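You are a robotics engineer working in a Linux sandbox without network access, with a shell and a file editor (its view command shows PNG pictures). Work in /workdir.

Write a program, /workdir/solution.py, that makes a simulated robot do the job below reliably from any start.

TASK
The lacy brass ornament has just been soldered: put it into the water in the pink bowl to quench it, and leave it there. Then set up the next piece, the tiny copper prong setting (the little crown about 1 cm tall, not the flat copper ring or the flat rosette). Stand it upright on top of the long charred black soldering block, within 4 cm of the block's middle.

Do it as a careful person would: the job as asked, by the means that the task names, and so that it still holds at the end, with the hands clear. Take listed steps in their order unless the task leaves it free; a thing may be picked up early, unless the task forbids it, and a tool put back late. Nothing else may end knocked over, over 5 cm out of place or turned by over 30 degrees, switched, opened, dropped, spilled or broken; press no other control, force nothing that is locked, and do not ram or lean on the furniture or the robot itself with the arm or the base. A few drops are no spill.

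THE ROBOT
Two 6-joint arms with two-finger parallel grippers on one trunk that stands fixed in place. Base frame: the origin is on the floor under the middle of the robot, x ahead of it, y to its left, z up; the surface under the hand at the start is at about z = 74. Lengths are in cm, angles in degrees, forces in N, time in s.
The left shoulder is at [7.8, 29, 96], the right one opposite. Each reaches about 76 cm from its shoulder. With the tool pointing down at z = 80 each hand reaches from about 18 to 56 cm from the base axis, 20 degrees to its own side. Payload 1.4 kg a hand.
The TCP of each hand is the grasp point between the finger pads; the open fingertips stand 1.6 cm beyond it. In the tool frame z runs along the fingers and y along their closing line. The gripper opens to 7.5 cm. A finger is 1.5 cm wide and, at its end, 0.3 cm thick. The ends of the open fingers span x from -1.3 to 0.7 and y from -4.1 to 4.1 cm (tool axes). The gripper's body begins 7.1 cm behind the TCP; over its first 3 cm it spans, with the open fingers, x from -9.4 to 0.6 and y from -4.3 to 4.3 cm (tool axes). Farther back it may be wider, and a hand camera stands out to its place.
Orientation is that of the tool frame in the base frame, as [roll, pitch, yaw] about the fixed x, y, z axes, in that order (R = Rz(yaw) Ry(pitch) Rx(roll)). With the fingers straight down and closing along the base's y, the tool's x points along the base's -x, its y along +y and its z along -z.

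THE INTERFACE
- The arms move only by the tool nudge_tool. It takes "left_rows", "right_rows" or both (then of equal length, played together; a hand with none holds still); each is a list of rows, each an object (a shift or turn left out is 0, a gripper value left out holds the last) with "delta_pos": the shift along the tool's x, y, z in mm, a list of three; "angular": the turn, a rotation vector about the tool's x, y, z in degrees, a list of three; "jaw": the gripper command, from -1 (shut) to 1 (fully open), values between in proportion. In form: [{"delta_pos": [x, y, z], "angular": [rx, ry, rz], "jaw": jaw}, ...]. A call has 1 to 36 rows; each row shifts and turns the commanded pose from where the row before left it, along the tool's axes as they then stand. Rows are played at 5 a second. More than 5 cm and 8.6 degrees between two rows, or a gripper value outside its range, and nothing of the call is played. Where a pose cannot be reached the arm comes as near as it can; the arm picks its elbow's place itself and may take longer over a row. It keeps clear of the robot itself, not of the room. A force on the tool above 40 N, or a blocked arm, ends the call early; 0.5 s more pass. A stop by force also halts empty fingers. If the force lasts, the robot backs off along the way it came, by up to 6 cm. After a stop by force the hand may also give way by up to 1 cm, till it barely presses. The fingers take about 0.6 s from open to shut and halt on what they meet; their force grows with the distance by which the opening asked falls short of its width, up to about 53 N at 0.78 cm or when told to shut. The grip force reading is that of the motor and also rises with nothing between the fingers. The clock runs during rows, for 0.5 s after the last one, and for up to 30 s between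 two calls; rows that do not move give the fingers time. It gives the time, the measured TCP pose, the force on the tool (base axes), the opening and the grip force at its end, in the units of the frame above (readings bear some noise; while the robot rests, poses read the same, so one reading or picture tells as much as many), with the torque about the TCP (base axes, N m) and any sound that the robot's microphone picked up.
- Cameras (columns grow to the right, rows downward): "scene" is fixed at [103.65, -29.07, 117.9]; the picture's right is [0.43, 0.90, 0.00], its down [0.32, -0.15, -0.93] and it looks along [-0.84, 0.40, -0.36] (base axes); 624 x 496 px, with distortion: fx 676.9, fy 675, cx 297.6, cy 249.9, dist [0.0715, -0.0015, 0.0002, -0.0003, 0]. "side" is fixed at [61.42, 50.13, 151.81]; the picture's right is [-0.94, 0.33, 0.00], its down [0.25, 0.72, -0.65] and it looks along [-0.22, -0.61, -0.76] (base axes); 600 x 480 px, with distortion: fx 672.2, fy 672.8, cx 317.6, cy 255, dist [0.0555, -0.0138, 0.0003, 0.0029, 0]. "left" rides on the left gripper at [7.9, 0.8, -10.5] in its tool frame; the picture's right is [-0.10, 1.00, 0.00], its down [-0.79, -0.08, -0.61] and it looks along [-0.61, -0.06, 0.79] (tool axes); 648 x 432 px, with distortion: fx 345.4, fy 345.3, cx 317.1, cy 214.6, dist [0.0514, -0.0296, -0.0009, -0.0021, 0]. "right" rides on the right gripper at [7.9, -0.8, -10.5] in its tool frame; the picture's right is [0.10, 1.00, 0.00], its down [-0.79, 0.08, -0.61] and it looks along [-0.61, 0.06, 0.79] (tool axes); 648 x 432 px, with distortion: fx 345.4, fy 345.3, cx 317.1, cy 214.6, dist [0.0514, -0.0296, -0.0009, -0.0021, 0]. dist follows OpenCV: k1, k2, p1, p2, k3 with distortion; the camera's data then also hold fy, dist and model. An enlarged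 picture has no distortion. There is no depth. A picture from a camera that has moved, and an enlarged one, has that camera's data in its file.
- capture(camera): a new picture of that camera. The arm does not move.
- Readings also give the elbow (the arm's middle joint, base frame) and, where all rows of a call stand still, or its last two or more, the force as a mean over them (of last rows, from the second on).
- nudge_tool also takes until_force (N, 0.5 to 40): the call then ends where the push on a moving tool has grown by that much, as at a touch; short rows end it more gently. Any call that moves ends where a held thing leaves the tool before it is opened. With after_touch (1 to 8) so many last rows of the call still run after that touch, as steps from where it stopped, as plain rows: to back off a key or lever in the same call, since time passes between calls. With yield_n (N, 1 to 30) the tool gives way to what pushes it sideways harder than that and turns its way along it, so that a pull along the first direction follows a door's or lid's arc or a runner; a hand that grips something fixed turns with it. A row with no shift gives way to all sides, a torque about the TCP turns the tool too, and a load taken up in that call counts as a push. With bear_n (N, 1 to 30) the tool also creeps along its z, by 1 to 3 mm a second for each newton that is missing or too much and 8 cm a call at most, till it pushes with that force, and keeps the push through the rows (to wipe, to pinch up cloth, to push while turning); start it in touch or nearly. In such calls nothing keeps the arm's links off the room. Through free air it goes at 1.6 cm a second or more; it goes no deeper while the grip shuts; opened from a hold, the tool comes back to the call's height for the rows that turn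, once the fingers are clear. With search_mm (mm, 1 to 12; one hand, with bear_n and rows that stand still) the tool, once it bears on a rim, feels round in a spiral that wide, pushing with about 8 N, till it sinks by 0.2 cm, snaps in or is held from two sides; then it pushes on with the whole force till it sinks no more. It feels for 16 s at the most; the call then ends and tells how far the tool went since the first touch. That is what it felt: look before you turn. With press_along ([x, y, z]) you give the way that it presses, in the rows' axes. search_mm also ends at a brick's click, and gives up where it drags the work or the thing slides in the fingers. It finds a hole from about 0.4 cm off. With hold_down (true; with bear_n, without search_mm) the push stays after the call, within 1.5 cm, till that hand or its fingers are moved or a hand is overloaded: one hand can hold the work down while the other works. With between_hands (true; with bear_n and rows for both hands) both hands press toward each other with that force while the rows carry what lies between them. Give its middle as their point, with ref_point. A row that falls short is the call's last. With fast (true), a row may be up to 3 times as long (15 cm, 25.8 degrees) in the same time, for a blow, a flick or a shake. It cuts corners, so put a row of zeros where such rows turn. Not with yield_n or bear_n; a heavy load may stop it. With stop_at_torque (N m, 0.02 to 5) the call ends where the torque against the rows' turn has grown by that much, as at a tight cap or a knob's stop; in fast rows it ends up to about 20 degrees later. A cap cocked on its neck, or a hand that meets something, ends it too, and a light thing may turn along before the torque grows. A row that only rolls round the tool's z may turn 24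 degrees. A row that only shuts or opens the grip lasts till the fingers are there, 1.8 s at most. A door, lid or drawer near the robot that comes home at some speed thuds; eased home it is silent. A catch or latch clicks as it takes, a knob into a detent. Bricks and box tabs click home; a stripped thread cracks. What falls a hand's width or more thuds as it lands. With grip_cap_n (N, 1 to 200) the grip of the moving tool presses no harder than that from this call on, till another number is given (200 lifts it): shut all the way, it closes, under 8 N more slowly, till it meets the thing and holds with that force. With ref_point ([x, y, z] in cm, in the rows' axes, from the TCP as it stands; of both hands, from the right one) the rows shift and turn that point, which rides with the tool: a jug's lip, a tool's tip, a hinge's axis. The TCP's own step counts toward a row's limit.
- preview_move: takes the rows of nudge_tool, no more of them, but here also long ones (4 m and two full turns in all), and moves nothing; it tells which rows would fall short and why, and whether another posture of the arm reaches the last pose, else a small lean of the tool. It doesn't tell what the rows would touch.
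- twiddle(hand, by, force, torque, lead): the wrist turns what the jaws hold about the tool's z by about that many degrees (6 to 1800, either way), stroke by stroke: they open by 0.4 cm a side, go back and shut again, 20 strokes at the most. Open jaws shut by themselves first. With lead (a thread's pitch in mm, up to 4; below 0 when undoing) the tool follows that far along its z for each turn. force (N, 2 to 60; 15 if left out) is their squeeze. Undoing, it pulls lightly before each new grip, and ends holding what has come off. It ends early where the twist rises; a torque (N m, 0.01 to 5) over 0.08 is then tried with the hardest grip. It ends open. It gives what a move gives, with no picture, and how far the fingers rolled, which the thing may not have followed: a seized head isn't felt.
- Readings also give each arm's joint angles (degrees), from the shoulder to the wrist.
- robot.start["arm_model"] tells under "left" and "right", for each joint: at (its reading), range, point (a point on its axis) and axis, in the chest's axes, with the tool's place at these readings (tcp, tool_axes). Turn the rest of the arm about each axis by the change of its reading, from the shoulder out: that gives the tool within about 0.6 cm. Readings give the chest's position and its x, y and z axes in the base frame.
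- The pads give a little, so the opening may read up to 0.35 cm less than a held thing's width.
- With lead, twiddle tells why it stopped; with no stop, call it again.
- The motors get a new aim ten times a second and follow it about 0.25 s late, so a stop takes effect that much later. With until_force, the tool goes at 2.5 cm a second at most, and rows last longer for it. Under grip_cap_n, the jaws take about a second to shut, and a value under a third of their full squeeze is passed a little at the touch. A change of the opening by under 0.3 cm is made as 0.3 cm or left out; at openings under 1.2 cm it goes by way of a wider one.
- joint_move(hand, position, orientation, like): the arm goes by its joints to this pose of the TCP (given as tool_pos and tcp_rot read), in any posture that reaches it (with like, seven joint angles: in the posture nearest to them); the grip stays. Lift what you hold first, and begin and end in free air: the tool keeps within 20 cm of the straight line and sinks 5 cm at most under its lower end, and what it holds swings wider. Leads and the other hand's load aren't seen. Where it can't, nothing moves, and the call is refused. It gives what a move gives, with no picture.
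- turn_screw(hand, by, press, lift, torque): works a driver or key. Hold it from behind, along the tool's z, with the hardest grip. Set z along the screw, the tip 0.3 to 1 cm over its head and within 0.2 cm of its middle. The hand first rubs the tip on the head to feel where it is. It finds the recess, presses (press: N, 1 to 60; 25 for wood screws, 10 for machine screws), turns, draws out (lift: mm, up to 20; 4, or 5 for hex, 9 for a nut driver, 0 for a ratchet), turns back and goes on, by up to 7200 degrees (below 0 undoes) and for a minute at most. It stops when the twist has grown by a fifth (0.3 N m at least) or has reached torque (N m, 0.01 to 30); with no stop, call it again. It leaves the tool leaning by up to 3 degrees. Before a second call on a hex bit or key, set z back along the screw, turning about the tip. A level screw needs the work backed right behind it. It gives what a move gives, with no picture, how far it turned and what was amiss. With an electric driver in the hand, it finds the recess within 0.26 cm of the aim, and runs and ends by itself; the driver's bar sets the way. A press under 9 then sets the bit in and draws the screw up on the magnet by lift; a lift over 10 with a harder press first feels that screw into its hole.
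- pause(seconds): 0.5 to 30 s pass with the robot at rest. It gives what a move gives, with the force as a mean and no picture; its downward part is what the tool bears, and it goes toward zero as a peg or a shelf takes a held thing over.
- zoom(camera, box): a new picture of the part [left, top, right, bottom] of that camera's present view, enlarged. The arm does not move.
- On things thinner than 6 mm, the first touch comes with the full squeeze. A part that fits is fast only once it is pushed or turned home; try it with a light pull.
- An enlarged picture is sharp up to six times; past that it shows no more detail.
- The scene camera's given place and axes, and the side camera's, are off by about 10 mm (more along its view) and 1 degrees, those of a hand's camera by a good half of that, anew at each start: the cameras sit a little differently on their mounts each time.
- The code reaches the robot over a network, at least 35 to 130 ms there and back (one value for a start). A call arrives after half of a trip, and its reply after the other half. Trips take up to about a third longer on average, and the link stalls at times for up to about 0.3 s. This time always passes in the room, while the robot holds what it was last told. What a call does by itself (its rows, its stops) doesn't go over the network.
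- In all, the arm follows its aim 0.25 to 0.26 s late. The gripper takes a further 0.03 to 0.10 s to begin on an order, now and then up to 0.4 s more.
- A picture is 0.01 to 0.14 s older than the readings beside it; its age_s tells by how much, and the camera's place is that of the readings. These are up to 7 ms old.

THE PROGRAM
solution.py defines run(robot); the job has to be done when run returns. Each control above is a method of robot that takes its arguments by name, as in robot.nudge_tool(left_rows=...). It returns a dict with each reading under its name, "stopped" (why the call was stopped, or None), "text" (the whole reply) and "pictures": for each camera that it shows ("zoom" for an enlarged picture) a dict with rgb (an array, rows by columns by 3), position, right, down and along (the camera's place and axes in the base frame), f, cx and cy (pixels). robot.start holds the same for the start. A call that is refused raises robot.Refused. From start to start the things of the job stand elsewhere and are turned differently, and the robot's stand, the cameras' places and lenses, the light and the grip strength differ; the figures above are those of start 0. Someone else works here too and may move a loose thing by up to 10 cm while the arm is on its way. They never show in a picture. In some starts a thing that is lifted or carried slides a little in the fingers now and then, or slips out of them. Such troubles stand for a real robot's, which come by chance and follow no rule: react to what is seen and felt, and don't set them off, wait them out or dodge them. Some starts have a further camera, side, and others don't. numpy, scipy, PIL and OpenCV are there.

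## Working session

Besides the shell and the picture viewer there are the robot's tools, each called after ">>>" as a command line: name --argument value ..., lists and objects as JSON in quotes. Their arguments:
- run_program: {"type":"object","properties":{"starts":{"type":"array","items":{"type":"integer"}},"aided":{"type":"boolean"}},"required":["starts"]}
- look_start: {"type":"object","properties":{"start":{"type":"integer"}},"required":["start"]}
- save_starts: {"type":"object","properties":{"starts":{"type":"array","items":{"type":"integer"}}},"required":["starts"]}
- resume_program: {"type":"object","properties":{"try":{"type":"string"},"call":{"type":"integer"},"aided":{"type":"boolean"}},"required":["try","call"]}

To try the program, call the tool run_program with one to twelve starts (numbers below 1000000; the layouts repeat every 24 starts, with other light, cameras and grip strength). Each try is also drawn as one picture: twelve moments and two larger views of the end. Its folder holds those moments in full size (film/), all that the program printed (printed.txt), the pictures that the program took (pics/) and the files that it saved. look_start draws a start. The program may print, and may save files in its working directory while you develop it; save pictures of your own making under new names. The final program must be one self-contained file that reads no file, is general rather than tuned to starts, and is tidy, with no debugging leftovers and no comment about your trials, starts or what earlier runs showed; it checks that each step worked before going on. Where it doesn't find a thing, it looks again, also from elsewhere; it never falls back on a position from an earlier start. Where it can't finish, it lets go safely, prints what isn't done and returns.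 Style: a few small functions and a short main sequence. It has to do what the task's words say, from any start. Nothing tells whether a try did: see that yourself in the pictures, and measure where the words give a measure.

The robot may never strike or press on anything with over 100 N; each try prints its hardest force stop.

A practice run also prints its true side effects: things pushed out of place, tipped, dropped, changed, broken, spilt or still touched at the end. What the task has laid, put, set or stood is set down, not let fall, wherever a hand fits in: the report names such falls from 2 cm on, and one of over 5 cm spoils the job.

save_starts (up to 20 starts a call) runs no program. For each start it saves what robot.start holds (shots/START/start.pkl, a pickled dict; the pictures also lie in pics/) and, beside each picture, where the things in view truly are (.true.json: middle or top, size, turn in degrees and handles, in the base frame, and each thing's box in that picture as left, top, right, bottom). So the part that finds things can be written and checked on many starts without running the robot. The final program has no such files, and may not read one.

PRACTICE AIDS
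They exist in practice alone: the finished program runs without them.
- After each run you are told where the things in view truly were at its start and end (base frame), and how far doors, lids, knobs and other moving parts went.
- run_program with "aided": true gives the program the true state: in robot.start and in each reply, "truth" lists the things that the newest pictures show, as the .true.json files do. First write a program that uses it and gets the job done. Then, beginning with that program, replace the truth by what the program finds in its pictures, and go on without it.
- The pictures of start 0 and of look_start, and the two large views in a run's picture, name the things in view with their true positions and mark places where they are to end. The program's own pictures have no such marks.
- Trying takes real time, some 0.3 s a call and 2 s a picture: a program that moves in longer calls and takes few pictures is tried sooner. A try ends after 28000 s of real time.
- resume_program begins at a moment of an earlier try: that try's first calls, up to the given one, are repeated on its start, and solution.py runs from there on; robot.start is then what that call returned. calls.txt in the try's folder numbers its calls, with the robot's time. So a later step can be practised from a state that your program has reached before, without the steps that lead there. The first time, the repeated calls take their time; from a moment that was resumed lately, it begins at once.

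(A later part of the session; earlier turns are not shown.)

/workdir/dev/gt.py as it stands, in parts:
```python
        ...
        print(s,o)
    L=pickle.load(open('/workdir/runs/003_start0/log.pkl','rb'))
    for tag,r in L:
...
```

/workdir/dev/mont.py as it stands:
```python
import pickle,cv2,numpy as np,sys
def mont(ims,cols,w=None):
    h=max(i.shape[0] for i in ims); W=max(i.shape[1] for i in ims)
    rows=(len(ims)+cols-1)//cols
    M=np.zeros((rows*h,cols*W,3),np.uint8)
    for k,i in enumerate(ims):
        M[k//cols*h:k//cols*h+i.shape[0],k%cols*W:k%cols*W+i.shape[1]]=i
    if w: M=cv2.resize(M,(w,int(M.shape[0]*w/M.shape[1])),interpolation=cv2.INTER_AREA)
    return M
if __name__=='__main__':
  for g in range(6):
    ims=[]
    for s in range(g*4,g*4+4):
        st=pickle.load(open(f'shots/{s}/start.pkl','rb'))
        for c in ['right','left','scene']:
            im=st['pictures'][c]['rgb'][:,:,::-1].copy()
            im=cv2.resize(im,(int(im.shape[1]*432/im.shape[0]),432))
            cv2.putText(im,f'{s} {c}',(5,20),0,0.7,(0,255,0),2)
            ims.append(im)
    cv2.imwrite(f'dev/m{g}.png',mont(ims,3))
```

View /workdir/dev/a.png

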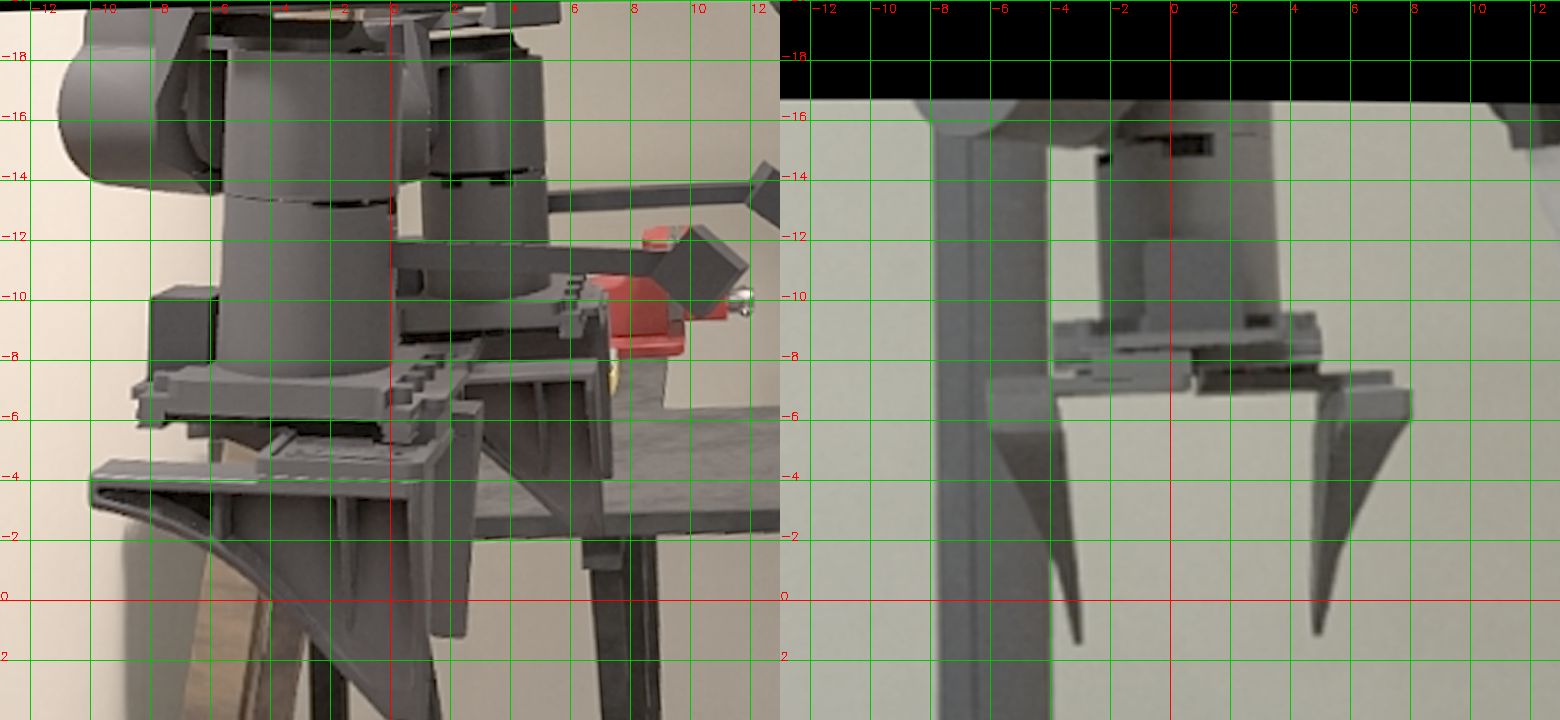

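```bash
cd /workdir; cat > dev/wrap.py <<'E'


# ---- development wrapper ----
_run = run
def run(robot):
    import pickle, traceback
    log = [('start', {}, robot.start)]
    class Spy:
        start = robot.start
        Refused = robot.Refused
        def __getattr__(self, name):
            def call(**k):
                r = getattr(robot, name)(**k)
                log.append((name, k, r))
                return r
            return call
    try:
        _run(Spy())
    except Exception:
        traceback.print_exc(file=__import__('sys').stdout)
    finally:
        pickle.dump(log, open('log.pkl', 'wb'))
E
cat > dev/aided1.py <<'E'
import numpy as np
from scipy.spatial.transform import Rotation
np.set_printoptions(precision=2,suppress=True,linewidth=200)
UP=np.array([0,0,1.])
TABLE=74.
def orient(yaw,tilt):
    return Rotation.from_euler('yz',[-tilt,yaw],degrees=True).as_matrix()@np.diag([-1.,1,-1])
def tip_of(R): return np.array([0.1,0,1.6])
class Arm:
    def __init__(s,robot,hand):
        s.robot,s.hand=robot,hand; s.read(robot.start); s.aim,s.aimR=s.pos.copy(),s.R.copy()
        s.base=np.array(robot.start['arm_model'][hand]['point'][0][:2])
    def read(s,r):
        s.r=r; h=s.hand
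        s.pos=np.array(r[h+'_tool_pos'],float); s.R=Rotation.from_euler('xyz',r[h+'_tcp_rot'],degrees=True).as_matrix(); s.width=r[h+'_gripper_width']
    def play(s,rows,**k):
        r=s.robot.nudge_tool(**{s.hand+'_rows':rows},**k); s.read(r)
        if r['stopped']: print('STOPPED',r['stopped']); s.aim,s.aimR=s.pos.copy(),s.R.copy()
        return r
    def move(s,p,R=None,step=2.5,tag=None):
        p=np.array(p,float); R=s.aimR if R is None else R
        w=Rotation.from_matrix(s.aimR.T@R).as_rotvec(); d=p-s.aim
        n=int(min(36,max(1,np.ceil(np.linalg.norm(d)/step),np.ceil(np.degrees(np.linalg.norm(w))/6))))
        rows=[dict(delta_pos=((s.aimR@Rotation.from_rotvec(w*k/n).as_matrix()).T@d/n*10).tolist(),angular=np.degrees(w/n).tolist()) for k in range(n)]
        s.aim,s.aimR=p,R; r=s.play(rows)
        if tag: print(f'{tag:8}',s.hand[0],'pos',s.pos,'lag',s.pos-p,'F',r[s.hand+'_ft_force'],'w',s.width,r[s.hand+'_finger_force'])
    def jaw(s,w,**k):
        r=s.play([dict(jaw=w/3.75-1)]+[{}]*3,**k); print('jaw',w,'->',s.width,r[s.hand+'_finger_force'])
    def az(s,p): d=p[:2]-s.base; return np.degrees(np.arctan2(d[1],d[0]))
    def reaches(s,p,R):
        w=p+R@[-4.3,0,-16.65]; e=np.r_[w[:2]-s.base,0]; r=np.linalg.norm(e); e/=r
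        lean=np.arctan2(R[:,2]@e,-R[2,2])
        a,b=r-2-7.4*np.sin(lean),w[2]-96+7.4*np.cos(lean); D=np.hypot(a,b)
        if D>50.9: return False
        fore=np.arctan2(b,a)-np.arccos((D*D+25.2**2-26.4**2)/(2*D*25.2))
        roll=np.degrees(np.arctan2(np.cross(e,-R[:,0])[2],e@-R[:,0]))
        return np.degrees(fore-lean)<9 and abs(roll)<110
    def look(s):
        r=s.robot.capture(camera=s.hand); return r
    def zoom(s,box): return s.robot.zoom(camera=s.hand,box=box)
    def lower(s,goal,floor):
        moving=False
        while s.aim[2]>floor:
            z=s.pos[2]
            s.move(np.r_[s.aim[:2]+0.5*(goal[:2]-s.pos[:2]),s.aim[2]-0.4],tag='lower')
            if z-s.pos[2]<0.12 and moving: return True
            moving|=z-s.pos[2]>0.2
def run(robot):
    L,Rt=Arm(robot,'left'),Arm(robot,'right')
    T={}
    def tr(r,*names):
        for t in r.get('truth',[]): T[t['name']]=t
        for n in names: print('   truth',n,[T[n][k] for k in ('centre','yaw','tilt')])
    tr(robot.start)
    O,B,C,K='brass filigree ornament','pink quench bowl','copper prong setting','charred soldering block'
    cen=lambda n:np.array(T[n]['centre'])
    for p,y,t in (([32,18,99],0,0),([38,14,97],-10,12),([38,4,97],-15,20),([34,8,95],0,0)):
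        print(L.reaches(np.array(p),orient(y,t)));L.move(p,orient(y,t),tag='survey') if p[1]>10 or Rt.pos[1]<-25 else (Rt.move([28,-34,99],orient(0,0)),L.move(p,orient(y,t),tag='survey')); tr(L.look())
    L.move([28,30,99],orient(0,0),tag='park')
    for p,y,t in (([32,-18,99],0,0),([38,-14,97],10,12),([38,-4,97],15,20),([34,-8,95],0,0)):
        Rt.move(p,orient(y,t),tag='survey'); tr(Rt.look())
    a=Rt
    b=cen(B); bt=next(t for t in range(0,40,2) if all(a.reaches(np.r_[b[:2],z],orient(a.az(b),t)) for z in (76,85)))
    o=cen(O); yaw=(T[O]['yaw']-a.az(o)+90)%180-90+a.az(o); R=orient(yaw,min(bt,10)); print('bowl tilt',bt,'yaw',yaw)
    for dz in (9,5,2.5):
        o=cen(O); g=np.r_[o[:2],77.7]-R@[-0.2,0,1.6]
        a.move(g+dz*UP,R,tag='hover'); tr(a.look(),O)
    while a.pos[2]>g[2]+0.15:
        a.move(np.r_[a.aim[:2]+0.5*(g-a.pos)[:2],a.aim[2]-min(0.8,a.pos[2]-g[2])],tag='down')
        if a.aim[2]<g[2]-2: break
    tr(a.look(),O); a.zoom([200,90,440,250])
    a.jaw(0,grip_cap_n=15); tr(a.look(),O)
    a.move(a.pos+5.5*UP,step=1,tag='lift'); tr(a.look(),O,B)
    b=cen(B); R=orient(a.az(b),bt); g=np.r_[b[:2],74.5]-R@[-0.2,0,1.6]
    a.move(np.r_[g[:2],a.aim[2]],R,step=1.5,tag='carry'); tr(a.look(),O,B)
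    a.move(g+1.5*UP,step=1,tag='in'); a.lower(g,g[2]-3); tr(a.look(),O)
    a.jaw(min(7.5,a.width+1.5)); tr(a.look(),O)
    a.move(a.pos+10*UP,step=1.5,tag='out'); tr(a.look(),O)
    a.move([42,-12,95],orient(15,15),tag='back'); tr(a.look(),O,B)
    a.move([28,-34,99],orient(0,0),tag='park')
    a=L; a.jaw(3.2)
    a.move([38,14,97],orient(-10,12)); tr(a.look(),C)
    c=cen(C); yaw=a.az(c)+10; t=next(t for t in range(0,40,2) if all(a.reaches(np.r_[c[:2],z],orient(yaw,t)) for z in (76,83))); R=orient(yaw,t); print('crown tilt',t,yaw)
    for dz in (8,4,1.5):
        c=cen(C); g=np.r_[c[:2],74]-R@[0.2,0,1.6]
        a.move(g+dz*UP,R,tag='hover'); tr(a.look(),C); a.zoom([220,20,420,220] if dz>2 else [256,110,364,202])
    a.lower(g,g[2]-3); tr(a.look(),C); a.zoom([256,120,364,212]); z0=a.pos[2]; print('touch z err',a.pos[2]-g[2])
    a.move(a.aim+0.5*UP); a.jaw(0,grip_cap_n=12); tr(a.look(),C); a.zoom([256,120,364,212])
    a.move(a.pos+6*UP,step=1,tag='lift'); tr(a.look(),C); a.zoom([256,120,364,212])
    k=cen(K); R=orient(-9,t); g=np.r_[k[:2],77.4]-R@[0.2,0,1.6]
    a.move(np.r_[g[:2],a.aim[2]],R,step=1.5,tag='carry'); tr(a.look(),C)
    a.move(g+0.7*UP,step=1); a.lower(g,g[2]-3); tr(a.look(),C); a.zoom([256,120,364,212]); print('touch z err',a.pos[2]-g[2])
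    a.move(a.aim+0.5*UP); a.jaw(3); tr(a.look(),C)
    a.move(a.pos+6*UP,step=1,tag='out'); tr(a.look(),C); a.zoom([220,20,420,220])
    a.move([34,8,95],orient(0,0)); tr(a.look(),C,O,K,B)
E
cat dev/aided1.py dev/wrap.py > solution.py
```

```text
(no output)
```

>>> run_program --starts '[0]' --aided true

```text
start 0: the program ran to its end; ended at 81 s after 95 calls; force stops 0; side effects: none; picture: runs/005_start0/film.png
truly, at the start (base frame, cm): brass filigree ornament middle [40.4, -4.1, 78.2], turned -90.0 degrees; pink quench bowl middle [54.0, -8.0, 76.8], turned -90.0 degrees; copper prong setting middle [55.9, 8.8, 74.4], turned -159.0 degrees; charred soldering block middle [38.6, 6.8, 76.1], turned -90.0 degrees; round wooden block middle [35.3, -12.5, 78.1], turned -90.0 degrees; flux brush middle [28.7, -6.4, 76.8], turned -91.0 degrees; flux dish middle [28.9, -8.6, 75.5], turned -90.0 degrees; copper halo ring middle [28.5, -17.8, 74.1], turned -90.0 degrees; sooted clay tile middle [33.9, 7.4, 74.4], turned -90.0 degrees; steel binding wire middle [34.0, -21.0, 74.0], turned -90.0 degrees; chain nose pliers handle middle [28.4, -26.7, 74.5], turned to 0.0 degrees (shut 0.0, open 35.0); jump ring middle [36.5, -25.2, 74.0], turned -90.0 degrees; broken black tile middle [43.7, 9.8, 74.4], turned -90.0 degrees; chain nose pliers middle [31.2, -26.6, 74.5], turned -90.0 degrees; bent copper strip middle [34.6, -29.9, 74.0], turned -90.0 degrees; tiny copper rosette middle [48.5, -18.1, 74.1], turned -90.0 degrees
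truly, at the end (base frame, cm): brass filigree ornament middle [54.3, -7.9, 75.3], turned -156.0 degrees; pink quench bowl middle [54.0, -7.8, 76.8], turned -91.0 degrees; copper prong setting middle [38.7, 6.7, 77.8], turned 172.0 degrees; charred soldering block middle [38.7, 6.7, 76.1], turned -90.0 degrees; solder chip middle [40.2, 1.5, 77.4], turned 21.0 degrees; solder chip middle [40.0, 1.0, 77.4], turned 58.0 degrees; solder chip middle [40.6, 1.4, 77.4], turned -90.0 degrees; solder chip middle [40.5, 0.5, 77.4], turned -16.0 degrees; solder chip middle [40.8, 0.7, 77.4], turned -53.0 degrees; sooted clay tile middle [33.9, 7.4, 74.4], turned -90.0 degrees; broken black tile middle [43.7, 9.8, 74.4], turned -90.0 degrees; flux brush middle [28.7, -6.4, 76.8], turned -91.0 degrees; chain nose pliers middle [31.2, -26.6, 74.5], turned -90.0 degrees; chain nose pliers handle middle [28.4, -26.7, 74.5], turned to 0.0 degrees (shut 0.0, open 35.0); bent copper strip middle [34.6, -29.9, 74.0], turned -90.0 degrees; fine copper wire middle [34.2, -38.3, 74.0], turned -90.0 degrees
truly, parts that move: chain nose pliers handle turns from 0 (shut) to 35 (open) degrees: 0 at the start, 0 to 0 on the way, 0 at the end; blue lined tool drawer slides from 0 (shut) to 330 (open) mm: 0 at the start, 0 to 0 on the way, 0 at the end
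18] F [4.1, -0.3, 1.7] w 6.22 0.0
jaw 3.2 -> 3.25 0.1
   truth copper prong setting [[55.9, 8.8, 74.4], -159.0, 0]
crown tilt 18 -13.018197519578344
hover    l pos [55.72  8.84 83.81] lag [ 0.12 -0.03  0.23] F [-5.8, 2.7, 0.3] w 3.25 0.0
   truth copper prong setting [[55.9, 8.8, 74.4], -159.0, 0]
hover    l pos [56.07  8.98 80.26] lag [0.47 0.11 0.68] F [0.6, -0.5, 2.0] w 3.25 0.1
   truth copper prong setting [[56.6, 14.0, 74.4], -157.0, 0]
hover    l pos [56.18 14.63 76.07] lag [-0.12  0.56 -1.01] F [12.5, -4.2, -2.1] w 3.25 0.0
   truth copper prong setting [[56.6, 14.0, 74.4], -157.0, 0]
lower    l pos [56.12 14.44 75.95] lag [-0.25  0.65 -0.73] F [-8.4, 2.5, 0.0] w 3.25 0.1
lower    l pos [56.53 14.26 76.29] lag [0.07 0.66 0.01] F [-5.8, 2.1, 0.4] w 3.25 0.1
lower    l pos [56.75 14.08 76.27] lag [0.41 0.57 0.39] F [1.7, 0.1, 0.3] w 3.25 0.2
lower    l pos [56.58 14.1  75.82] lag [0.46 0.6  0.34] F [-0.9, 1.2, 0.8] w 3.25 0.1
lower    l pos [56.56 14.1  75.66] lag [0.58 0.62 0.58] F [4.3, 0.0, 3.5] w 3.23 0.1
lower    l pos [56.56 14.1  75.66] lag [0.71 0.63 0.98] F [4.7, -0.1, 3.3] w 3.23 0.1
   truth copper prong setting [[56.6, 14.0, 74.4], -157.0, 0]
touch z err 0.07650617505275648
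jaw 0 -> 1.1 15.4
   truth copper prong setting [[56.5, 13.7, 74.5], 168.0, 1]
lift     l pos [56.23 14.13 80.38] lag [-0.26  0.34 -1.27] F [-8.2, 2.7, -2.0] w 1.1 15.9
   truth copper prong setting [[56.2, 13.8, 79.2], 168.0, 3]
carry    l pos [38.53  7.22 81.1 ] lag [ 0.13  0.37 -0.55] F [2.7, -1.7, -1.3] w 1.1 15.0
   truth copper prong setting [[38.7, 7.1, 79.9], 172.0, 1]
lower    l pos [38.52  7.09 79.51] lag [0.33 0.32 0.23] F [-3.4, 2.3, 2.2] w 1.1 15.4
lower    l pos [38.55  6.95 79.04] lag [0.42 0.3  0.16] F [-0.4, 0.6, 2.4] w 1.1 16.0
lower    l pos [38.47  6.88 78.9 ] lag [0.41 0.29 0.42] F [-0.2, 0.7, 4.6] w 1.1 15.6
lower    l pos [38.48  6.87 78.89] lag [0.46 0.29 0.81] F [-0.7, 1.4, 5.2] w 1.1 15.5
   truth copper prong setting [[38.7, 6.7, 77.8], 172.0, 0]
touch z err -0.09349382494724523
jaw 3 -> 2.98 0.0
   truth copper prong setting [[38.7, 6.7, 77.8], 172.0, 0]
out      l pos [38.53  7.65 84.02] lag [-0.01  0.4  -0.94] F [4.0, -4.2, -1.3] w 3.0 0.1
   truth copper prong setting [[38.7, 6.7, 77.8], 172.0, 0]
   truth copper prong setting [[38.7, 6.7, 77.8], 172.0, 0]
   truth brass filigree ornament [[54.3, -7.9, 75.3], -156.0, 0]
   truth charred soldering block [[38.7, 6.7, 76.1], -90.0, 0]
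   truth pink quench bowl [[54.0, -7.8, 76.8], -91.0, 0]
```

```bash
cd /workdir; head -62 runs/005_start0/printed.txt | cut -c1-130 | tail -48
```

```text
hover    r pos [40.55 -4.55 88.9 ] lag [0.15 0.02 0.66] F [0.3, 0.9, 1.5] w 7.5 0.1
   truth brass filigree ornament [[40.4, -4.1, 78.2], -90.0, 0]
hover    r pos [40.54 -4.47 85.  ] lag [0.14 0.1  0.76] F [-3.4, -3.6, 1.5] w 7.5 0.2
   truth brass filigree ornament [[40.4, -4.1, 78.2], -90.0, 0]
hover    r pos [40.54 -4.46 82.65] lag [0.14 0.11 0.91] F [2.0, 1.4, 2.0] w 7.5 0.0
   truth brass filigree ornament [[40.4, -4.1, 78.2], -90.0, 0]
down     r pos [40.65 -4.44 81.87] lag [0.32 0.19 0.93] F [0.0, -0.2, 1.4] w 7.5 0.0
down     r pos [40.56 -4.5  80.98] lag [0.36 0.2  0.84] F [0.6, 0.5, 1.7] w 7.5 0.1
down     r pos [40.46 -4.49 80.08] lag [0.34 0.25 0.74] F [0.1, -1.2, 2.2] w 7.5 0.1
down     r pos [40.45 -4.56 79.16] lag [0.36 0.22 0.62] F [1.7, 0.3, 0.8] w 7.5 0.0
   truth brass filigree ornament [[40.4, -4.1, 78.2], -90.0, 0]
STOPPED stopped in row 3 (right hand): the held thing left the tool; the commanded pose is now the measured one
jaw 0 -> 4.72 9.7
   truth brass filigree ornament [[40.6, -4.1, 78.2], -90.0, 0]
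lift     r pos [40.17 -4.75 83.9 ] lag [-0.2  -0.23 -0.82] F [4.4, 2.6, -3.7] w 4.72 9.6
   truth brass filigree ornament [[40.4, -4.3, 82.8], -90.0, 1]
   truth pink quench bowl [[54.0, -8.0, 76.8], -90.0, 0]
carry    r pos [53.5  -8.16 84.93] lag [0.08 0.1  0.21] F [1.3, 2.1, 0.0] w 4.72 10.2
   truth brass filigree ornament [[54.3, -7.9, 83.9], -155.0, 6]
   truth pink quench bowl [[54.0, -8.0, 76.8], -90.0, 0]
in       r pos [53.54 -7.95 78.15] lag [0.12 0.31 0.67] F [-5.5, -3.2, 1.7] w 4.72 9.8
lower    r pos [53.55 -8.08 77.73] lag [0.18 0.34 0.65] F [1.6, 1.5, 1.5] w 4.72 9.4
lower    r pos [53.39 -8.18 77.29] lag [0.09 0.33 0.61] F [-0.8, 0.7, 1.1] w 4.72 9.2
lower    r pos [53.53 -8.29 77.  ] lag [0.21 0.26 0.72] F [3.0, 1.8, 0.3] w 4.72 9.5
lower    r pos [53.43 -8.35 76.51] lag [0.16 0.19 0.63] F [0.3, 1.2, 0.1] w 4.72 9.6
lower    r pos [53.37 -8.32 76.37] lag [0.1  0.18 0.89] F [1.2, 0.5, 2.8] w 4.72 9.4
lower    r pos [53.38 -8.33 76.35] lag [0.09 0.14 1.27] F [-1.2, -0.2, 4.3] w 4.72 9.6
   truth brass filigree ornament [[54.2, -8.1, 75.5], -155.0, 6]
jaw 6.22 -> 6.22 0.2
   truth brass filigree ornament [[54.3, -7.9, 75.3], -156.0, 0]
out      r pos [53.48 -8.59 85.48] lag [-0.06 -0.16 -0.92] F [4.5, 2.7, -0.9] w 6.22 0.1
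   truth brass filigree ornament [[54.3, -7.9, 75.3], -156.0, 0]
back     r pos [ 42.22 -11.99  94.68] lag [ 0.22  0.01 -0.32] F [8.0, 3.7, 1.0] w 6.22 0.0
   truth brass filigree ornament [[54.3, -7.9, 75.3], -156.0, 0]
   truth pink quench bowl [[54.0, -7.8, 76.8], -91.0, 0]
park     r pos [ 28.59 -33.98  98.82] lag [ 0.59  0.02 -0.18] F [4.1, -0.3, 1.7] w 6.22 0.0
jaw 3.2 -> 3.25 0.1
   truth copper prong setting [[55.9, 8.8, 74.4], -159.0, 0]
crown tilt 18 -13.018197519578344
hover    l pos [55.72  8.84 83.81] lag [ 0.12 -0.03  0.23] F [-5.8, 2.7, 0.3] w 3.25 0.0
   truth copper prong setting [[55.9, 8.8, 74.4], -159.0, 0]
hover    l pos [56.07  8.98 80.26] lag [0.47 0.11 0.68] F [0.6, -0.5, 2.0] w 3.25 0.1
   truth copper prong setting [[56.6, 14.0, 74.4], -157.0, 0]
hover    l pos [56.18 14.63 76.07] lag [-0.12  0.56 -1.01] F [12.5, -4.2, -2.1] w 3.25 0.0
   truth copper prong setting [[56.6, 14.0, 74.4], -157.0, 0]
lower    l pos [56.12 14.44 75.95] lag [-0.25  0.65 -0.73] F [-8.4, 2.5, 0.0] w 3.25 0.1
lower    l pos [56.53 14.26 76.29] lag [0.07 0.66 0.01] F [-5.8, 2.1, 0.4] w 3.25 0.1
lower    l pos [56.75 14.08 76.27] lag [0.41 0.57 0.39] F [1.7, 0.1, 0.3] w 3.25 0.2
```

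```bash
cd /workdir; cat > dev/show.py <<'E'
import pickle,cv2,sys,numpy as np
sys.path.insert(0,'/workdir/dev')
from mont import mont
def pics(run):
    L=pickle.load(open(f'/workdir/runs/{run}/log.pkl','rb'))
    return [(i,list(r['pictures'].values())[0],r,n,k) for i,(n,k,r) in enumerate(L) if n in('capture','zoom')]
if __name__=='__main__':
    import glob,os
    run=os.path.basename(glob.glob('/workdir/runs/'+sys.argv[1]+'*')[0])
    P=pics(run); sel=eval('np.r_['+sys.argv[2]+']') if len(sys.argv)>2 else range(len(P))
    cols=int(sys.argv[3]) if len(sys.argv)>3 else 5
    ims=[]
    for j in sel:
        if j>=len(P): continue
        i,p,r,n,k=P[j]; im=p['rgb'][:,:,::-1].copy(); s=min(648/im.shape[1],432/im.shape[0])
        im=cv2.resize(im,None,fx=s,fy=s,interpolation=cv2.INTER_AREA); cv2.putText(im,f'{j} c{i}',(5,25),0,0.9,(0,255,0),2); ims.append(im)
    cv2.imwrite('/workdir/dev/a.png',mont(ims,cols,min(int(sys.argv[4]) if len(sys.argv)>4 else 1800,cols*648))); print(len(P))
E
python3 dev/show.py 005 0,1,2,3,5,6,8,9,11,12,14,15,16,19,28,31 4
```

```text
40
```

View /workdir/dev/a.png

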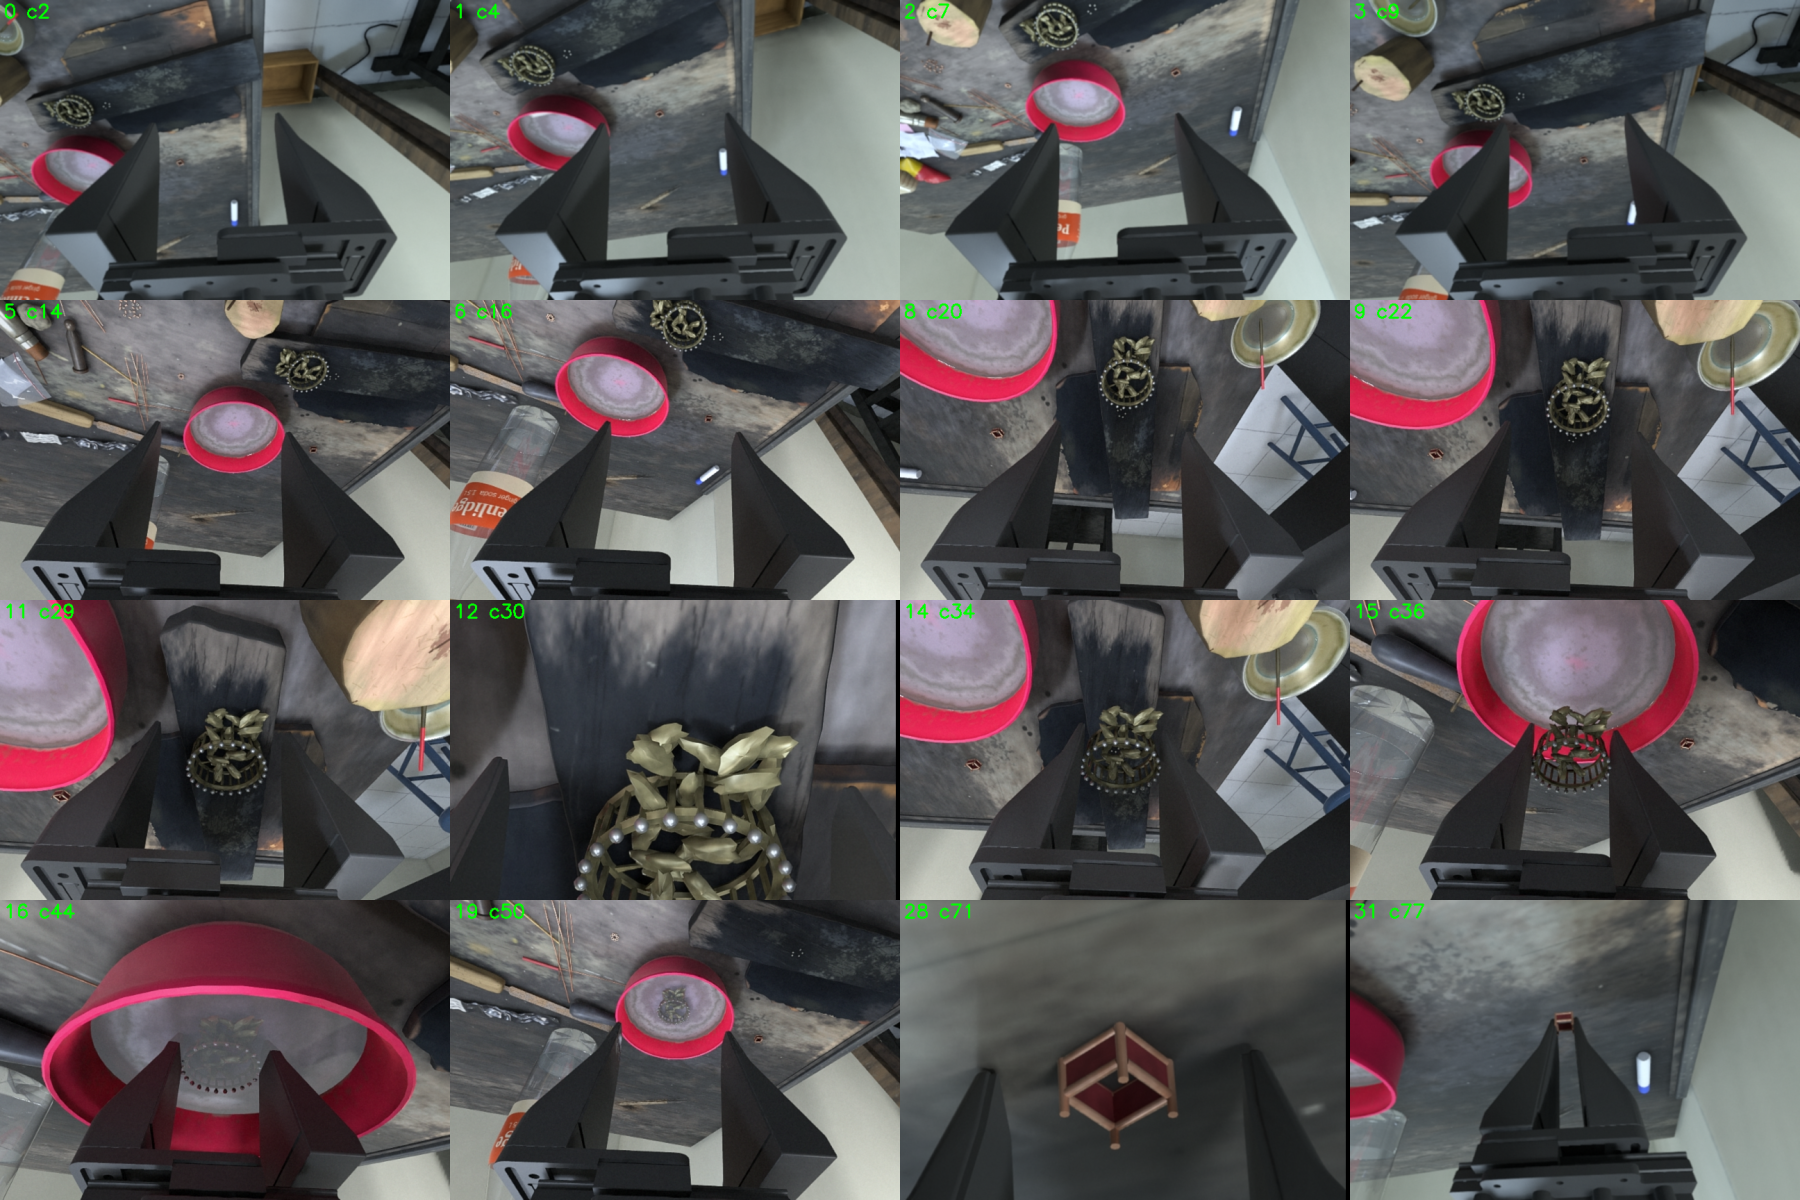

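```bash
cd /workdir; cat > dev/wrap.py <<'E'


# ---- development wrapper ----
_run = run
def run(robot):
    import pickle, traceback, contextlib, sys
    log = [('start', {}, robot.start)]
    class Spy:
        start = robot.start
        Refused = robot.Refused
        def __getattr__(self, name):
            def call(**k):
                r = getattr(robot, name)(**k)
                log.append((name, k, r))
                return r
            return call
    try:
        with open('out.txt', 'w') as f, contextlib.redirect_stdout(f):
            _run(Spy())
    except Exception:
        traceback.print_exc(file=sys.stdout)
    finally:
        pickle.dump(log, open('log.pkl', 'wb'))
    print(''.join(l for l in open('out.txt') if l.startswith(('STOP', 'touch', 'Not', 'Done', '!')))[:1500])
E
cat dev/aided1.py dev/wrap.py > solution.py
```

```text
(no output)
```

>>> run_program --starts '[2,7,10,14,15,23]' --aided true

```text
start 2: the program ran to its end; ended at 98 s after 103 calls; force stops 0; side effects: quench bowl was pushed out of place; pin vice was pushed out of place; bottle was pushed out of place; file was pushed out of place; solder block was pushed out of place; wire was pushed out of place; picture: runs/006_start2/film.png
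truly, at the start (base frame, cm): brass filigree ornament middle [45.4, -4.1, 78.2], turned -90.0 degrees; pink quench bowl middle [59.0, -8.0, 76.8], turned -90.0 degrees; copper prong setting middle [57.3, 8.9, 74.4], turned -136.0 degrees; charred soldering block middle [43.6, 6.8, 76.1], turned -90.0 degrees; flux brush middle [33.7, -6.4, 76.8], turned -91.0 degrees; round wooden block middle [40.3, -12.5, 78.1], turned -90.0 degrees; flux dish middle [33.9, -8.6, 75.5], turned -90.0 degrees; copper halo ring middle [33.5, -17.8, 74.1], turned -90.0 degrees; sooted clay tile middle [38.9, 7.4, 74.4], turned -90.0 degrees; steel binding wire middle [39.0, -21.0, 74.0], turned -90.0 degrees; chain nose pliers handle middle [33.4, -26.7, 74.5], turned to 0.0 degrees (shut 0.0, open 35.0); chain nose pliers middle [36.2, -26.6, 74.5], turned -90.0 degrees; jump ring middle [41.5, -25.2, 74.0], turned -90.0 degrees; broken black tile middle [48.7, 9.8, 74.4], turned -90.0 degrees; bent copper strip middle [39.6, -29.9, 74.0], turned -90.0 degrees; tiny copper rosette middle [53.5, -18.1, 74.1], turned -90.0 degrees
truly, at the end (base frame, cm): brass filigree ornament middle [61.3, -8.1, 77.3], turned -162.0 degrees; pink quench bowl middle [70.0, -16.2, 76.8], turned -101.0 degrees; copper prong setting middle [55.7, 16.9, 74.4], turned -148.0 degrees; charred soldering block middle [71.0, -3.0, 75.2], turned -162.0 degrees; chain nose pliers handle middle [33.4, -26.7, 74.5], turned to 0.0 degrees (shut 0.0, open 35.0); chain nose pliers middle [36.2, -26.6, 74.5], turned -90.0 degrees; bent copper strip middle [39.6, -29.9, 74.0], turned -90.0 degrees; fine copper wire middle [39.2, -38.3, 74.0], turned -90.0 degrees; bright copper wire middle [41.2, -36.4,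 74.2], turned -90.0 degrees; brass square middle [41.6, -34.4, 74.0], turned -90.0 degrees; thick copper wire middle [42.2, -36.9, 74.1], turned -90.0 degrees; rusty chasing punch middle [39.4, -44.2, 74.6], turned -90.0 degrees; bright copper wire middle [44.1, -33.9, 74.1], turned -90.0 degrees; clay crucible middle [45.5, -38.2, 75.4], turned -98.0 degrees; copper halo ring middle [33.5, -17.8, 74.1], turned -90.0 degrees; steel binding wire middle [39.0, -21.0, 74.0], turned -90.0 degrees
truly, parts that move: chain nose pliers handle turns from 0 (shut) to 35 (open) degrees: 0 at the start, 0 to 0 on the way, 0 at the end; blue lined tool drawer slides from 0 (shut) to 330 (open) mm: 0 at the start, 0 to 0 on the way, 0 at the end
touch z err -0.1819122219225875
touch z err 0.8380877780774085

start 7: the program ran to its end; ended at 78 s after 90 calls; force stops 0; side effects: none; picture: runs/006_start7/film.png
truly, at the start (base frame, cm): brass filigree ornament middle [35.4, -9.1, 78.2], turned -90.0 degrees; pink quench bowl middle [49.0, -13.0, 76.8], turned -90.0 degrees; copper prong setting middle [49.3, 4.1, 74.4], turned 86.0 degrees; charred soldering block middle [33.6, 1.8, 76.1], turned -90.0 degrees; round wooden block middle [30.3, -17.5, 78.1], turned -90.0 degrees; flux brush middle [23.7, -11.4, 76.8], turned -91.0 degrees; flux dish middle [23.9, -13.6, 75.5], turned -90.0 degrees; sooted clay tile middle [28.9, 2.4, 74.4], turned -90.0 degrees; copper halo ring middle [23.5, -22.8, 74.1], turned -90.0 degrees; steel binding wire middle [29.0, -26.0, 74.0], turned -90.0 degrees; broken black tile middle [38.7, 4.8, 74.4], turned -90.0 degrees; jump ring middle [31.5, -30.2, 74.0], turned -90.0 degrees; chain nose pliers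 handle middle [23.4, -31.7, 74.5], turned to 0.0 degrees (shut 0.0, open 35.0); chain nose pliers middle [26.2, -31.6, 74.5], turned -90.0 degrees; tiny copper rosette middle [43.5, -23.1, 74.1], turned -90.0 degrees; bent copper strip middle [29.6, -34.9, 74.0], turned -90.0 degrees
truly, at the end (base frame, cm): brass filigree ornament middle [50.2, -13.1, 75.3], turned -159.0 degrees; pink quench bowl middle [49.4, -13.1, 76.8], turned -92.0 degrees; copper prong setting middle [49.3, 4.1, 74.4], turned 86.0 degrees; charred soldering block middle [33.3, 1.7, 76.1], turned -91.0 degrees; broken black tile middle [38.7, 4.8, 74.4], turned -90.0 degrees; solder chip middle [34.8, -3.6, 77.4], turned 20.0 degrees; solder chip middle [35.2, -3.7, 77.4], turned -91.0 degrees; solder chip middle [34.6, -4.1, 77.4], turned 57.0 degrees; sooted clay tile middle [28.9, 2.4, 74.4], turned -90.0 degrees; solder chip middle [35.5, -4.4, 77.4], turned -54.0 degrees; solder chip middle [35.2, -4.5, 77.4], turned -17.0 degrees; chain nose pliers middle [26.2, -31.6, 74.5], turned -90.0 degrees; bent copper strip middle [29.6, -34.9, 74.0], turned -90.0 degrees; chain nose pliers handle middle [23.4, -31.7, 74.5], turned to 0.0 degrees (shut 0.0, open 35.0); jump ring middle [31.5, -30.2, 74.0], turned -90.0 degrees; brass square middle [31.6, -39.4, 74.0], turned -90.0 degrees
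truly, parts that move: chain nose pliers handle turns from 0 (shut) to 35 (open) degrees: 0 at the start, 0 to 0 on the way, 0 at the end; blue lined tool drawer slides from 0 (shut) to 330 (open) mm: 0 at the start, 0 to 0 on the way, 0 at the end
touch z err 1.1977364698214785
touch z err 0.37773646982147113

start 10: the program ran to its end; ended at 86 s after 93 calls; force stops 0; side effects: none; picture: runs/006_start10/film.png
truly, at the start (base frame, cm): brass filigree ornament middle [35.4, -4.0, 78.2], turned -90.0 degrees; pink quench bowl middle [49.0, -8.0, 76.8], turned -90.0 degrees; copper prong setting middle [59.0, 14.9, 74.4], turned -22.0 degrees; charred soldering block middle [33.6, 6.8, 76.1], turned -90.0 degrees; flux brush middle [23.7, -6.4, 76.8], turned -91.0 degrees; sooted clay tile middle [28.9, 7.4, 74.4], turned -90.0 degrees; round wooden block middle [30.3, -12.5, 78.1], turned -90.0 degrees; broken black tile middle [38.7, 9.8, 74.4], turned -90.0 degrees; flux dish middle [23.9, -8.6, 75.5], turned -90.0 degrees; copper halo ring middle [23.5, -17.8, 74.1], turned -90.0 degrees; steel binding wire middle [29.1, -21.0, 74.0], turned -90.0 degrees; jump ring middle [31.5, -25.2, 74.0], turned -90.0 degrees; chain nose pliers handle middle [23.4, -26.7, 74.5], turned to 0.0 degrees (shut 0.0, open 35.0); chain nose pliers middle [26.2, -26.6, 74.5], turned -90.0 degrees; tiny copper rosette middle [43.5, -18.1, 74.1], turned -90.0 degrees; bent copper strip middle [29.7, -29.9, 74.0], turned -90.0 degrees
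truly, at the end (base frame, cm): brass filigree ornament middle [35.2, -4.1, 78.2], turned -96.0 degrees; pink quench bowl middle [48.8, -7.7, 76.8], turned -90.0 degrees; copper prong setting middle [60.5, 20.7, 74.4], turned -21.0 degrees; charred soldering block middle [34.7, 6.8, 76.1], turned -96.0 degrees; sooted clay tile middle [28.9, 7.4, 74.4], turned -90.0 degrees; broken black tile middle [38.7, 9.8, 74.4], turned -90.0 degrees; clay crucible middle [35.5, -38.2, 75.4], turned -98.0 degrees; bright copper wire middle [31.2, -36.4, 74.2], turned -90.0 degrees; flux brush middle [23.7, -6.4, 76.8], turned -91.0 degrees; brass square middle [31.6, -34.4, 74.0], turned -90.0 degrees; chain nose pliers middle [26.2, -26.6, 74.5], turned -90.0 degrees; thick copper wire middle [32.2, -36.9, 74.1], turned -90.0 degrees; fine copper wire middle [29.2, -38.3, 74.0], turned -90.0 degrees; bent copper strip middle [29.7, -29.9, 74.0], turned -90.0 degrees; bright copper wire middle [34.1, -33.9, 74.1], turned -90.0 degrees; chain nose pliers handle middle [23.4, -26.7, 74.5], turned to 0.0 degrees (shut 0.0, open 35.0)
truly, parts that move: chain nose pliers handle turns from 0 (shut) to 35 (open) degrees: 0 at the start, 0 to 0 on the way, 0 at the end; blue lined tool drawer slides from 0 (shut) to 330 (open) mm: 0 at the start, 0 to 0 on the way, 0 at the end; soldering tweezers leaf turns from 0 (shut) to 2 (open) degrees: -0 at the start, -0 to -0 on the way, -0 at the end
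STOPPED stopped in row 4 (right hand): the held thing left the tool; the commanded pose is now the measured one
touch z err 0.8480877780774136
touch z err 0.01808777807740114

start 14: the program ran to its end; ended at 81 s after 89 calls; force stops 0; side effects: none; picture: runs/006_start14/film.png
truly, at the start (base frame, cm): brass filigree ornament middle [40.8, -3.2, 78.2], turned 91.0 degrees; pink quench bowl middle [54.0, -8.0, 76.8], turned -90.0 degrees; copper prong setting middle [59.1, 19.0, 74.4], turned 12.0 degrees; charred soldering block middle [38.6, 6.8, 76.1], turned -90.0 degrees; round wooden block middle [35.3, -12.5, 78.1], turned -90.0 degrees; flux brush middle [28.7, -6.4, 76.8], turned -91.0 degrees; flux dish middle [28.9, -8.6, 75.5], turned -90.0 degrees; copper halo ring middle [28.5, -17.8, 74.1], turned -90.0 degrees; steel binding wire middle [34.0, -21.0, 74.0], turned -90.0 degrees; sooted clay tile middle [33.9, 7.4, 74.4], turned -90.0 degrees; chain nose pliers handle middle [28.4, -26.7, 74.5], turned to 0.0 degrees (shut 0.0, open 35.0); jump ring middle [36.5, -25.2, 74.0], turned -90.0 degrees; chain nose pliers middle [31.2, -26.6, 74.5], turned -90.0 degrees; broken black tile middle [43.7, 9.8, 74.4], turned -90.0 degrees; bent wire snippet middle [38.9, -27.7, 74.0], turned -90.0 degrees; bent copper strip middle [34.6, -29.9, 74.0], turned -90.0 degrees
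truly, at the end (base frame, cm): brass filigree ornament middle [53.9, -7.9, 75.3], turned 21.0 degrees; pink quench bowl middle [54.1, -8.2, 76.8], turned -90.0 degrees; copper prong setting middle [58.9, 19.8, 74.4], turned 70.0 degrees; charred soldering block middle [38.9, 6.7, 76.1], turned -91.0 degrees; solder chip middle [40.3, 1.4, 77.4], turned 20.0 degrees; solder chip middle [40.7, 1.3, 77.4], turned -91.0 degrees; solder chip middle [41.0, 0.6, 77.4], turned -54.0 degrees; sooted clay tile middle [33.9, 7.4, 74.4], turned -90.0 degrees; broken black tile middle [43.7, 9.8, 74.4], turned -90.0 degrees; flux brush middle [28.7, -6.4, 76.8], turned -91.0 degrees; chain nose pliers middle [31.2, -26.6, 74.5], turned -90.0 degrees; chain nose pliers handle middle [28.4, -26.7, 74.5], turned to 0.0 degrees (shut 0.0, open 35.0); bent copper strip middle [34.6, -29.9, 74.0], turned -90.0 degrees; fine copper wire middle [34.2, -38.3, 74.0], turned -90.0 degrees; bright copper wire middle [36.2, -36.4, 74.2], turned -90.0 degrees; brass square middle [36.6, -34.4, 74.0], turned -90.0 degrees
truly, parts that move: chain nose pliers handle turns from 0 (shut) to 35 (open) degrees: 0 at the start, 0 to 0 on the way, 0 at the end
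STOPPED stopped in row 1 (right hand): the held thing left the tool; the commanded pose is now the measured one
touch z err 1.0165061750527542
touch z err 0.39650617505274965

start 15: the program ran to its end; ended at 85 s after 97 calls; force stops 0; side effects: brass filigree ornament was let fall 3 cm into its place; picture: runs/006_start15/film.png
truly, at the start (base frame, cm): brass filigree ornament middle [35.4, 0.9, 78.2], turned -90.0 degrees; pink quench bowl middle [49.0, -3.0, 76.8], turned -90.0 degrees; copper prong setting middle [59.3, 21.4, 74.4], turned -179.0 degrees; charred soldering block middle [33.6, 11.8, 76.1], turned -90.0 degrees; rusty chasing punch middle [29.4, -39.2, 74.6], turned -90.0 degrees; brass shanked ball burr middle [27.9, -43.7, 74.2], turned -90.0 degrees; fine copper wire middle [29.9, -39.2, 74.0], turned -90.0 degrees; red wire coil middle [36.0, -44.1, 75.9], turned -90.0 degrees; fine copper wire middle [30.1, -38.9, 74.0], turned -90.0 degrees; phone middle [33.3, -58.1, 79.4], turned -132.0 degrees; brass sheet middle [34.8, -44.4, 74.0], turned -90.0 degrees; small plastic disc middle [26.0, -50.9, 74.2], turned -90.0 degrees; clay crucible middle [35.5, -33.2, 75.4], turned -98.0 degrees; brass sheet middle [38.1, -43.2, 74.0], turned -90.0 degrees; fine copper wire middle [29.2, -33.3, 74.0], turned -90.0 degrees; balled tissue middle [37.9, -50.0, 74.9]
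truly, at the end (base frame, cm): brass filigree ornament middle [34.6, 1.8, 78.2], turned -91.0 degrees; pink quench bowl middle [48.8, -2.9, 76.8], turned -90.0 degrees; copper prong setting middle [33.8, 11.2, 77.8], turned 171.0 degrees; charred soldering block middle [33.7, 11.8, 76.1], turned -90.0 degrees; solder chip middle [35.3, 6.5, 77.4], turned 21.0 degrees; solder chip middle [35.1, 6.0, 77.4], turned 58.0 degrees; solder chip middle [35.7, 6.4, 77.4], turned -90.0 degrees; solder chip middle [35.6, 5.6, 77.4], turned -16.0 degrees; solder chip middle [35.9, 5.7, 77.4], turned -53.0 degrees; sooted clay tile middle [28.9, 12.4, 74.4], turned -90.0 degrees; broken black tile middle [38.7, 14.8, 74.4], turned -90.0 degrees; flux brush middle [23.7, -1.4, 76.8], turned -91.0 degrees; round wooden block middle [30.3, -7.5, 78.1], turned -90.0 degrees; clay crucible middle [35.5, -33.2, 75.4], turned -98.0 degrees; rusty chasing punch middle [29.4, -39.2, 74.6], turned -90.0 degrees; fine copper wire middle [29.2, -33.3, 74.0], turned -90.0 degrees
truly, parts that move: chain nose pliers handle turns from 0 (shut) to 35 (open) degrees: 0 at the start, 0 to 0 on the way, 0 at the end
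STOPPED stopped in row 1 (right hand): the held thing left the tool; the commanded pose is now the measured one
touch z err -0.30314618466469767
touch z err -0.27314618466471074

start 23: the program ran to its end; ended at 77 s after 91 calls; force stops 0; side effects: none; picture: runs/006_start23/film.png
truly, at the start (base frame, cm): brass filigree ornament middle [35.4, -9.1, 78.2], turned 15.0 degrees; pink quench bowl middle [49.0, -13.0, 76.8], turned -90.0 degrees; copper prong setting middle [57.5, 1.5, 74.4], turned -129.0 degrees; charred soldering block middle [33.6, 1.8, 76.1], turned -90.0 degrees; round wooden block middle [30.3, -17.5, 78.1], turned -90.0 degrees; sooted clay tile middle [28.9, 2.4, 74.4], turned -90.0 degrees; steel binding wire middle [29.0, -26.0, 74.0], turned -90.0 degrees; flux brush middle [23.7, -11.4, 76.8], turned -91.0 degrees; jump ring middle [31.5, -30.2, 74.0], turned -90.0 degrees; copper halo ring middle [23.5, -22.8, 74.1], turned -90.0 degrees; tiny copper rosette middle [43.5, -23.1, 74.1], turned -90.0 degrees; flux dish middle [23.9, -13.6, 75.5], turned -90.0 degrees; broken black tile middle [38.7, 4.8, 74.4], turned -90.0 degrees; bent wire snippet middle [33.9, -32.7, 74.0], turned -90.0 degrees; fine copper wire middle [44.7, -28.0, 74.0], turned -90.0 degrees; chain nose pliers middle [26.2, -31.6, 74.5], turned -90.0 degrees
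truly, at the end (base frame, cm): brass filigree ornament middle [49.1, -13.3, 75.3], turned 23.0 degrees; pink quench bowl middle [49.0, -13.0, 76.8], turned -90.0 degrees; copper prong setting middle [34.2, 2.6, 77.8], turned -100.0 degrees; charred soldering block middle [33.6, 1.7, 76.1], turned -90.0 degrees; solder chip middle [35.2, -3.5, 77.4], turned 21.0 degrees; broken black tile middle [38.7, 4.8, 74.4], turned -90.0 degrees; solder chip middle [35.6, -3.6, 77.4], turned -90.0 degrees; solder chip middle [35.0, -4.0, 77.4], turned 58.0 degrees; solder chip middle [35.8, -4.3, 77.4], turned -53.0 degrees; solder chip middle [35.5, -4.5, 77.4], turned -16.0 degrees; sooted clay tile middle [28.9, 2.4, 74.4], turned -90.0 degrees; chain nose pliers middle [26.2, -31.6, 74.5], turned -90.0 degrees; bent copper strip middle [29.6, -34.9, 74.0], turned -90.0 degrees; chain nose pliers handle middle [23.4, -31.7, 74.5], turned to 0.0 degrees (shut 0.0, open 35.0); jump ring middle [31.5, -30.2, 74.0], turned -90.0 degrees; brass square middle [31.6, -39.4, 74.0], turned -90.0 degrees
truly, parts that move: chain nose pliers handle turns from 0 (shut) to 35 (open) degrees: 0 at the start, 0 to 0 on the way, 0 at the end
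touch z err 0.8933895388685471
touch z err 0.7033895388685352
```

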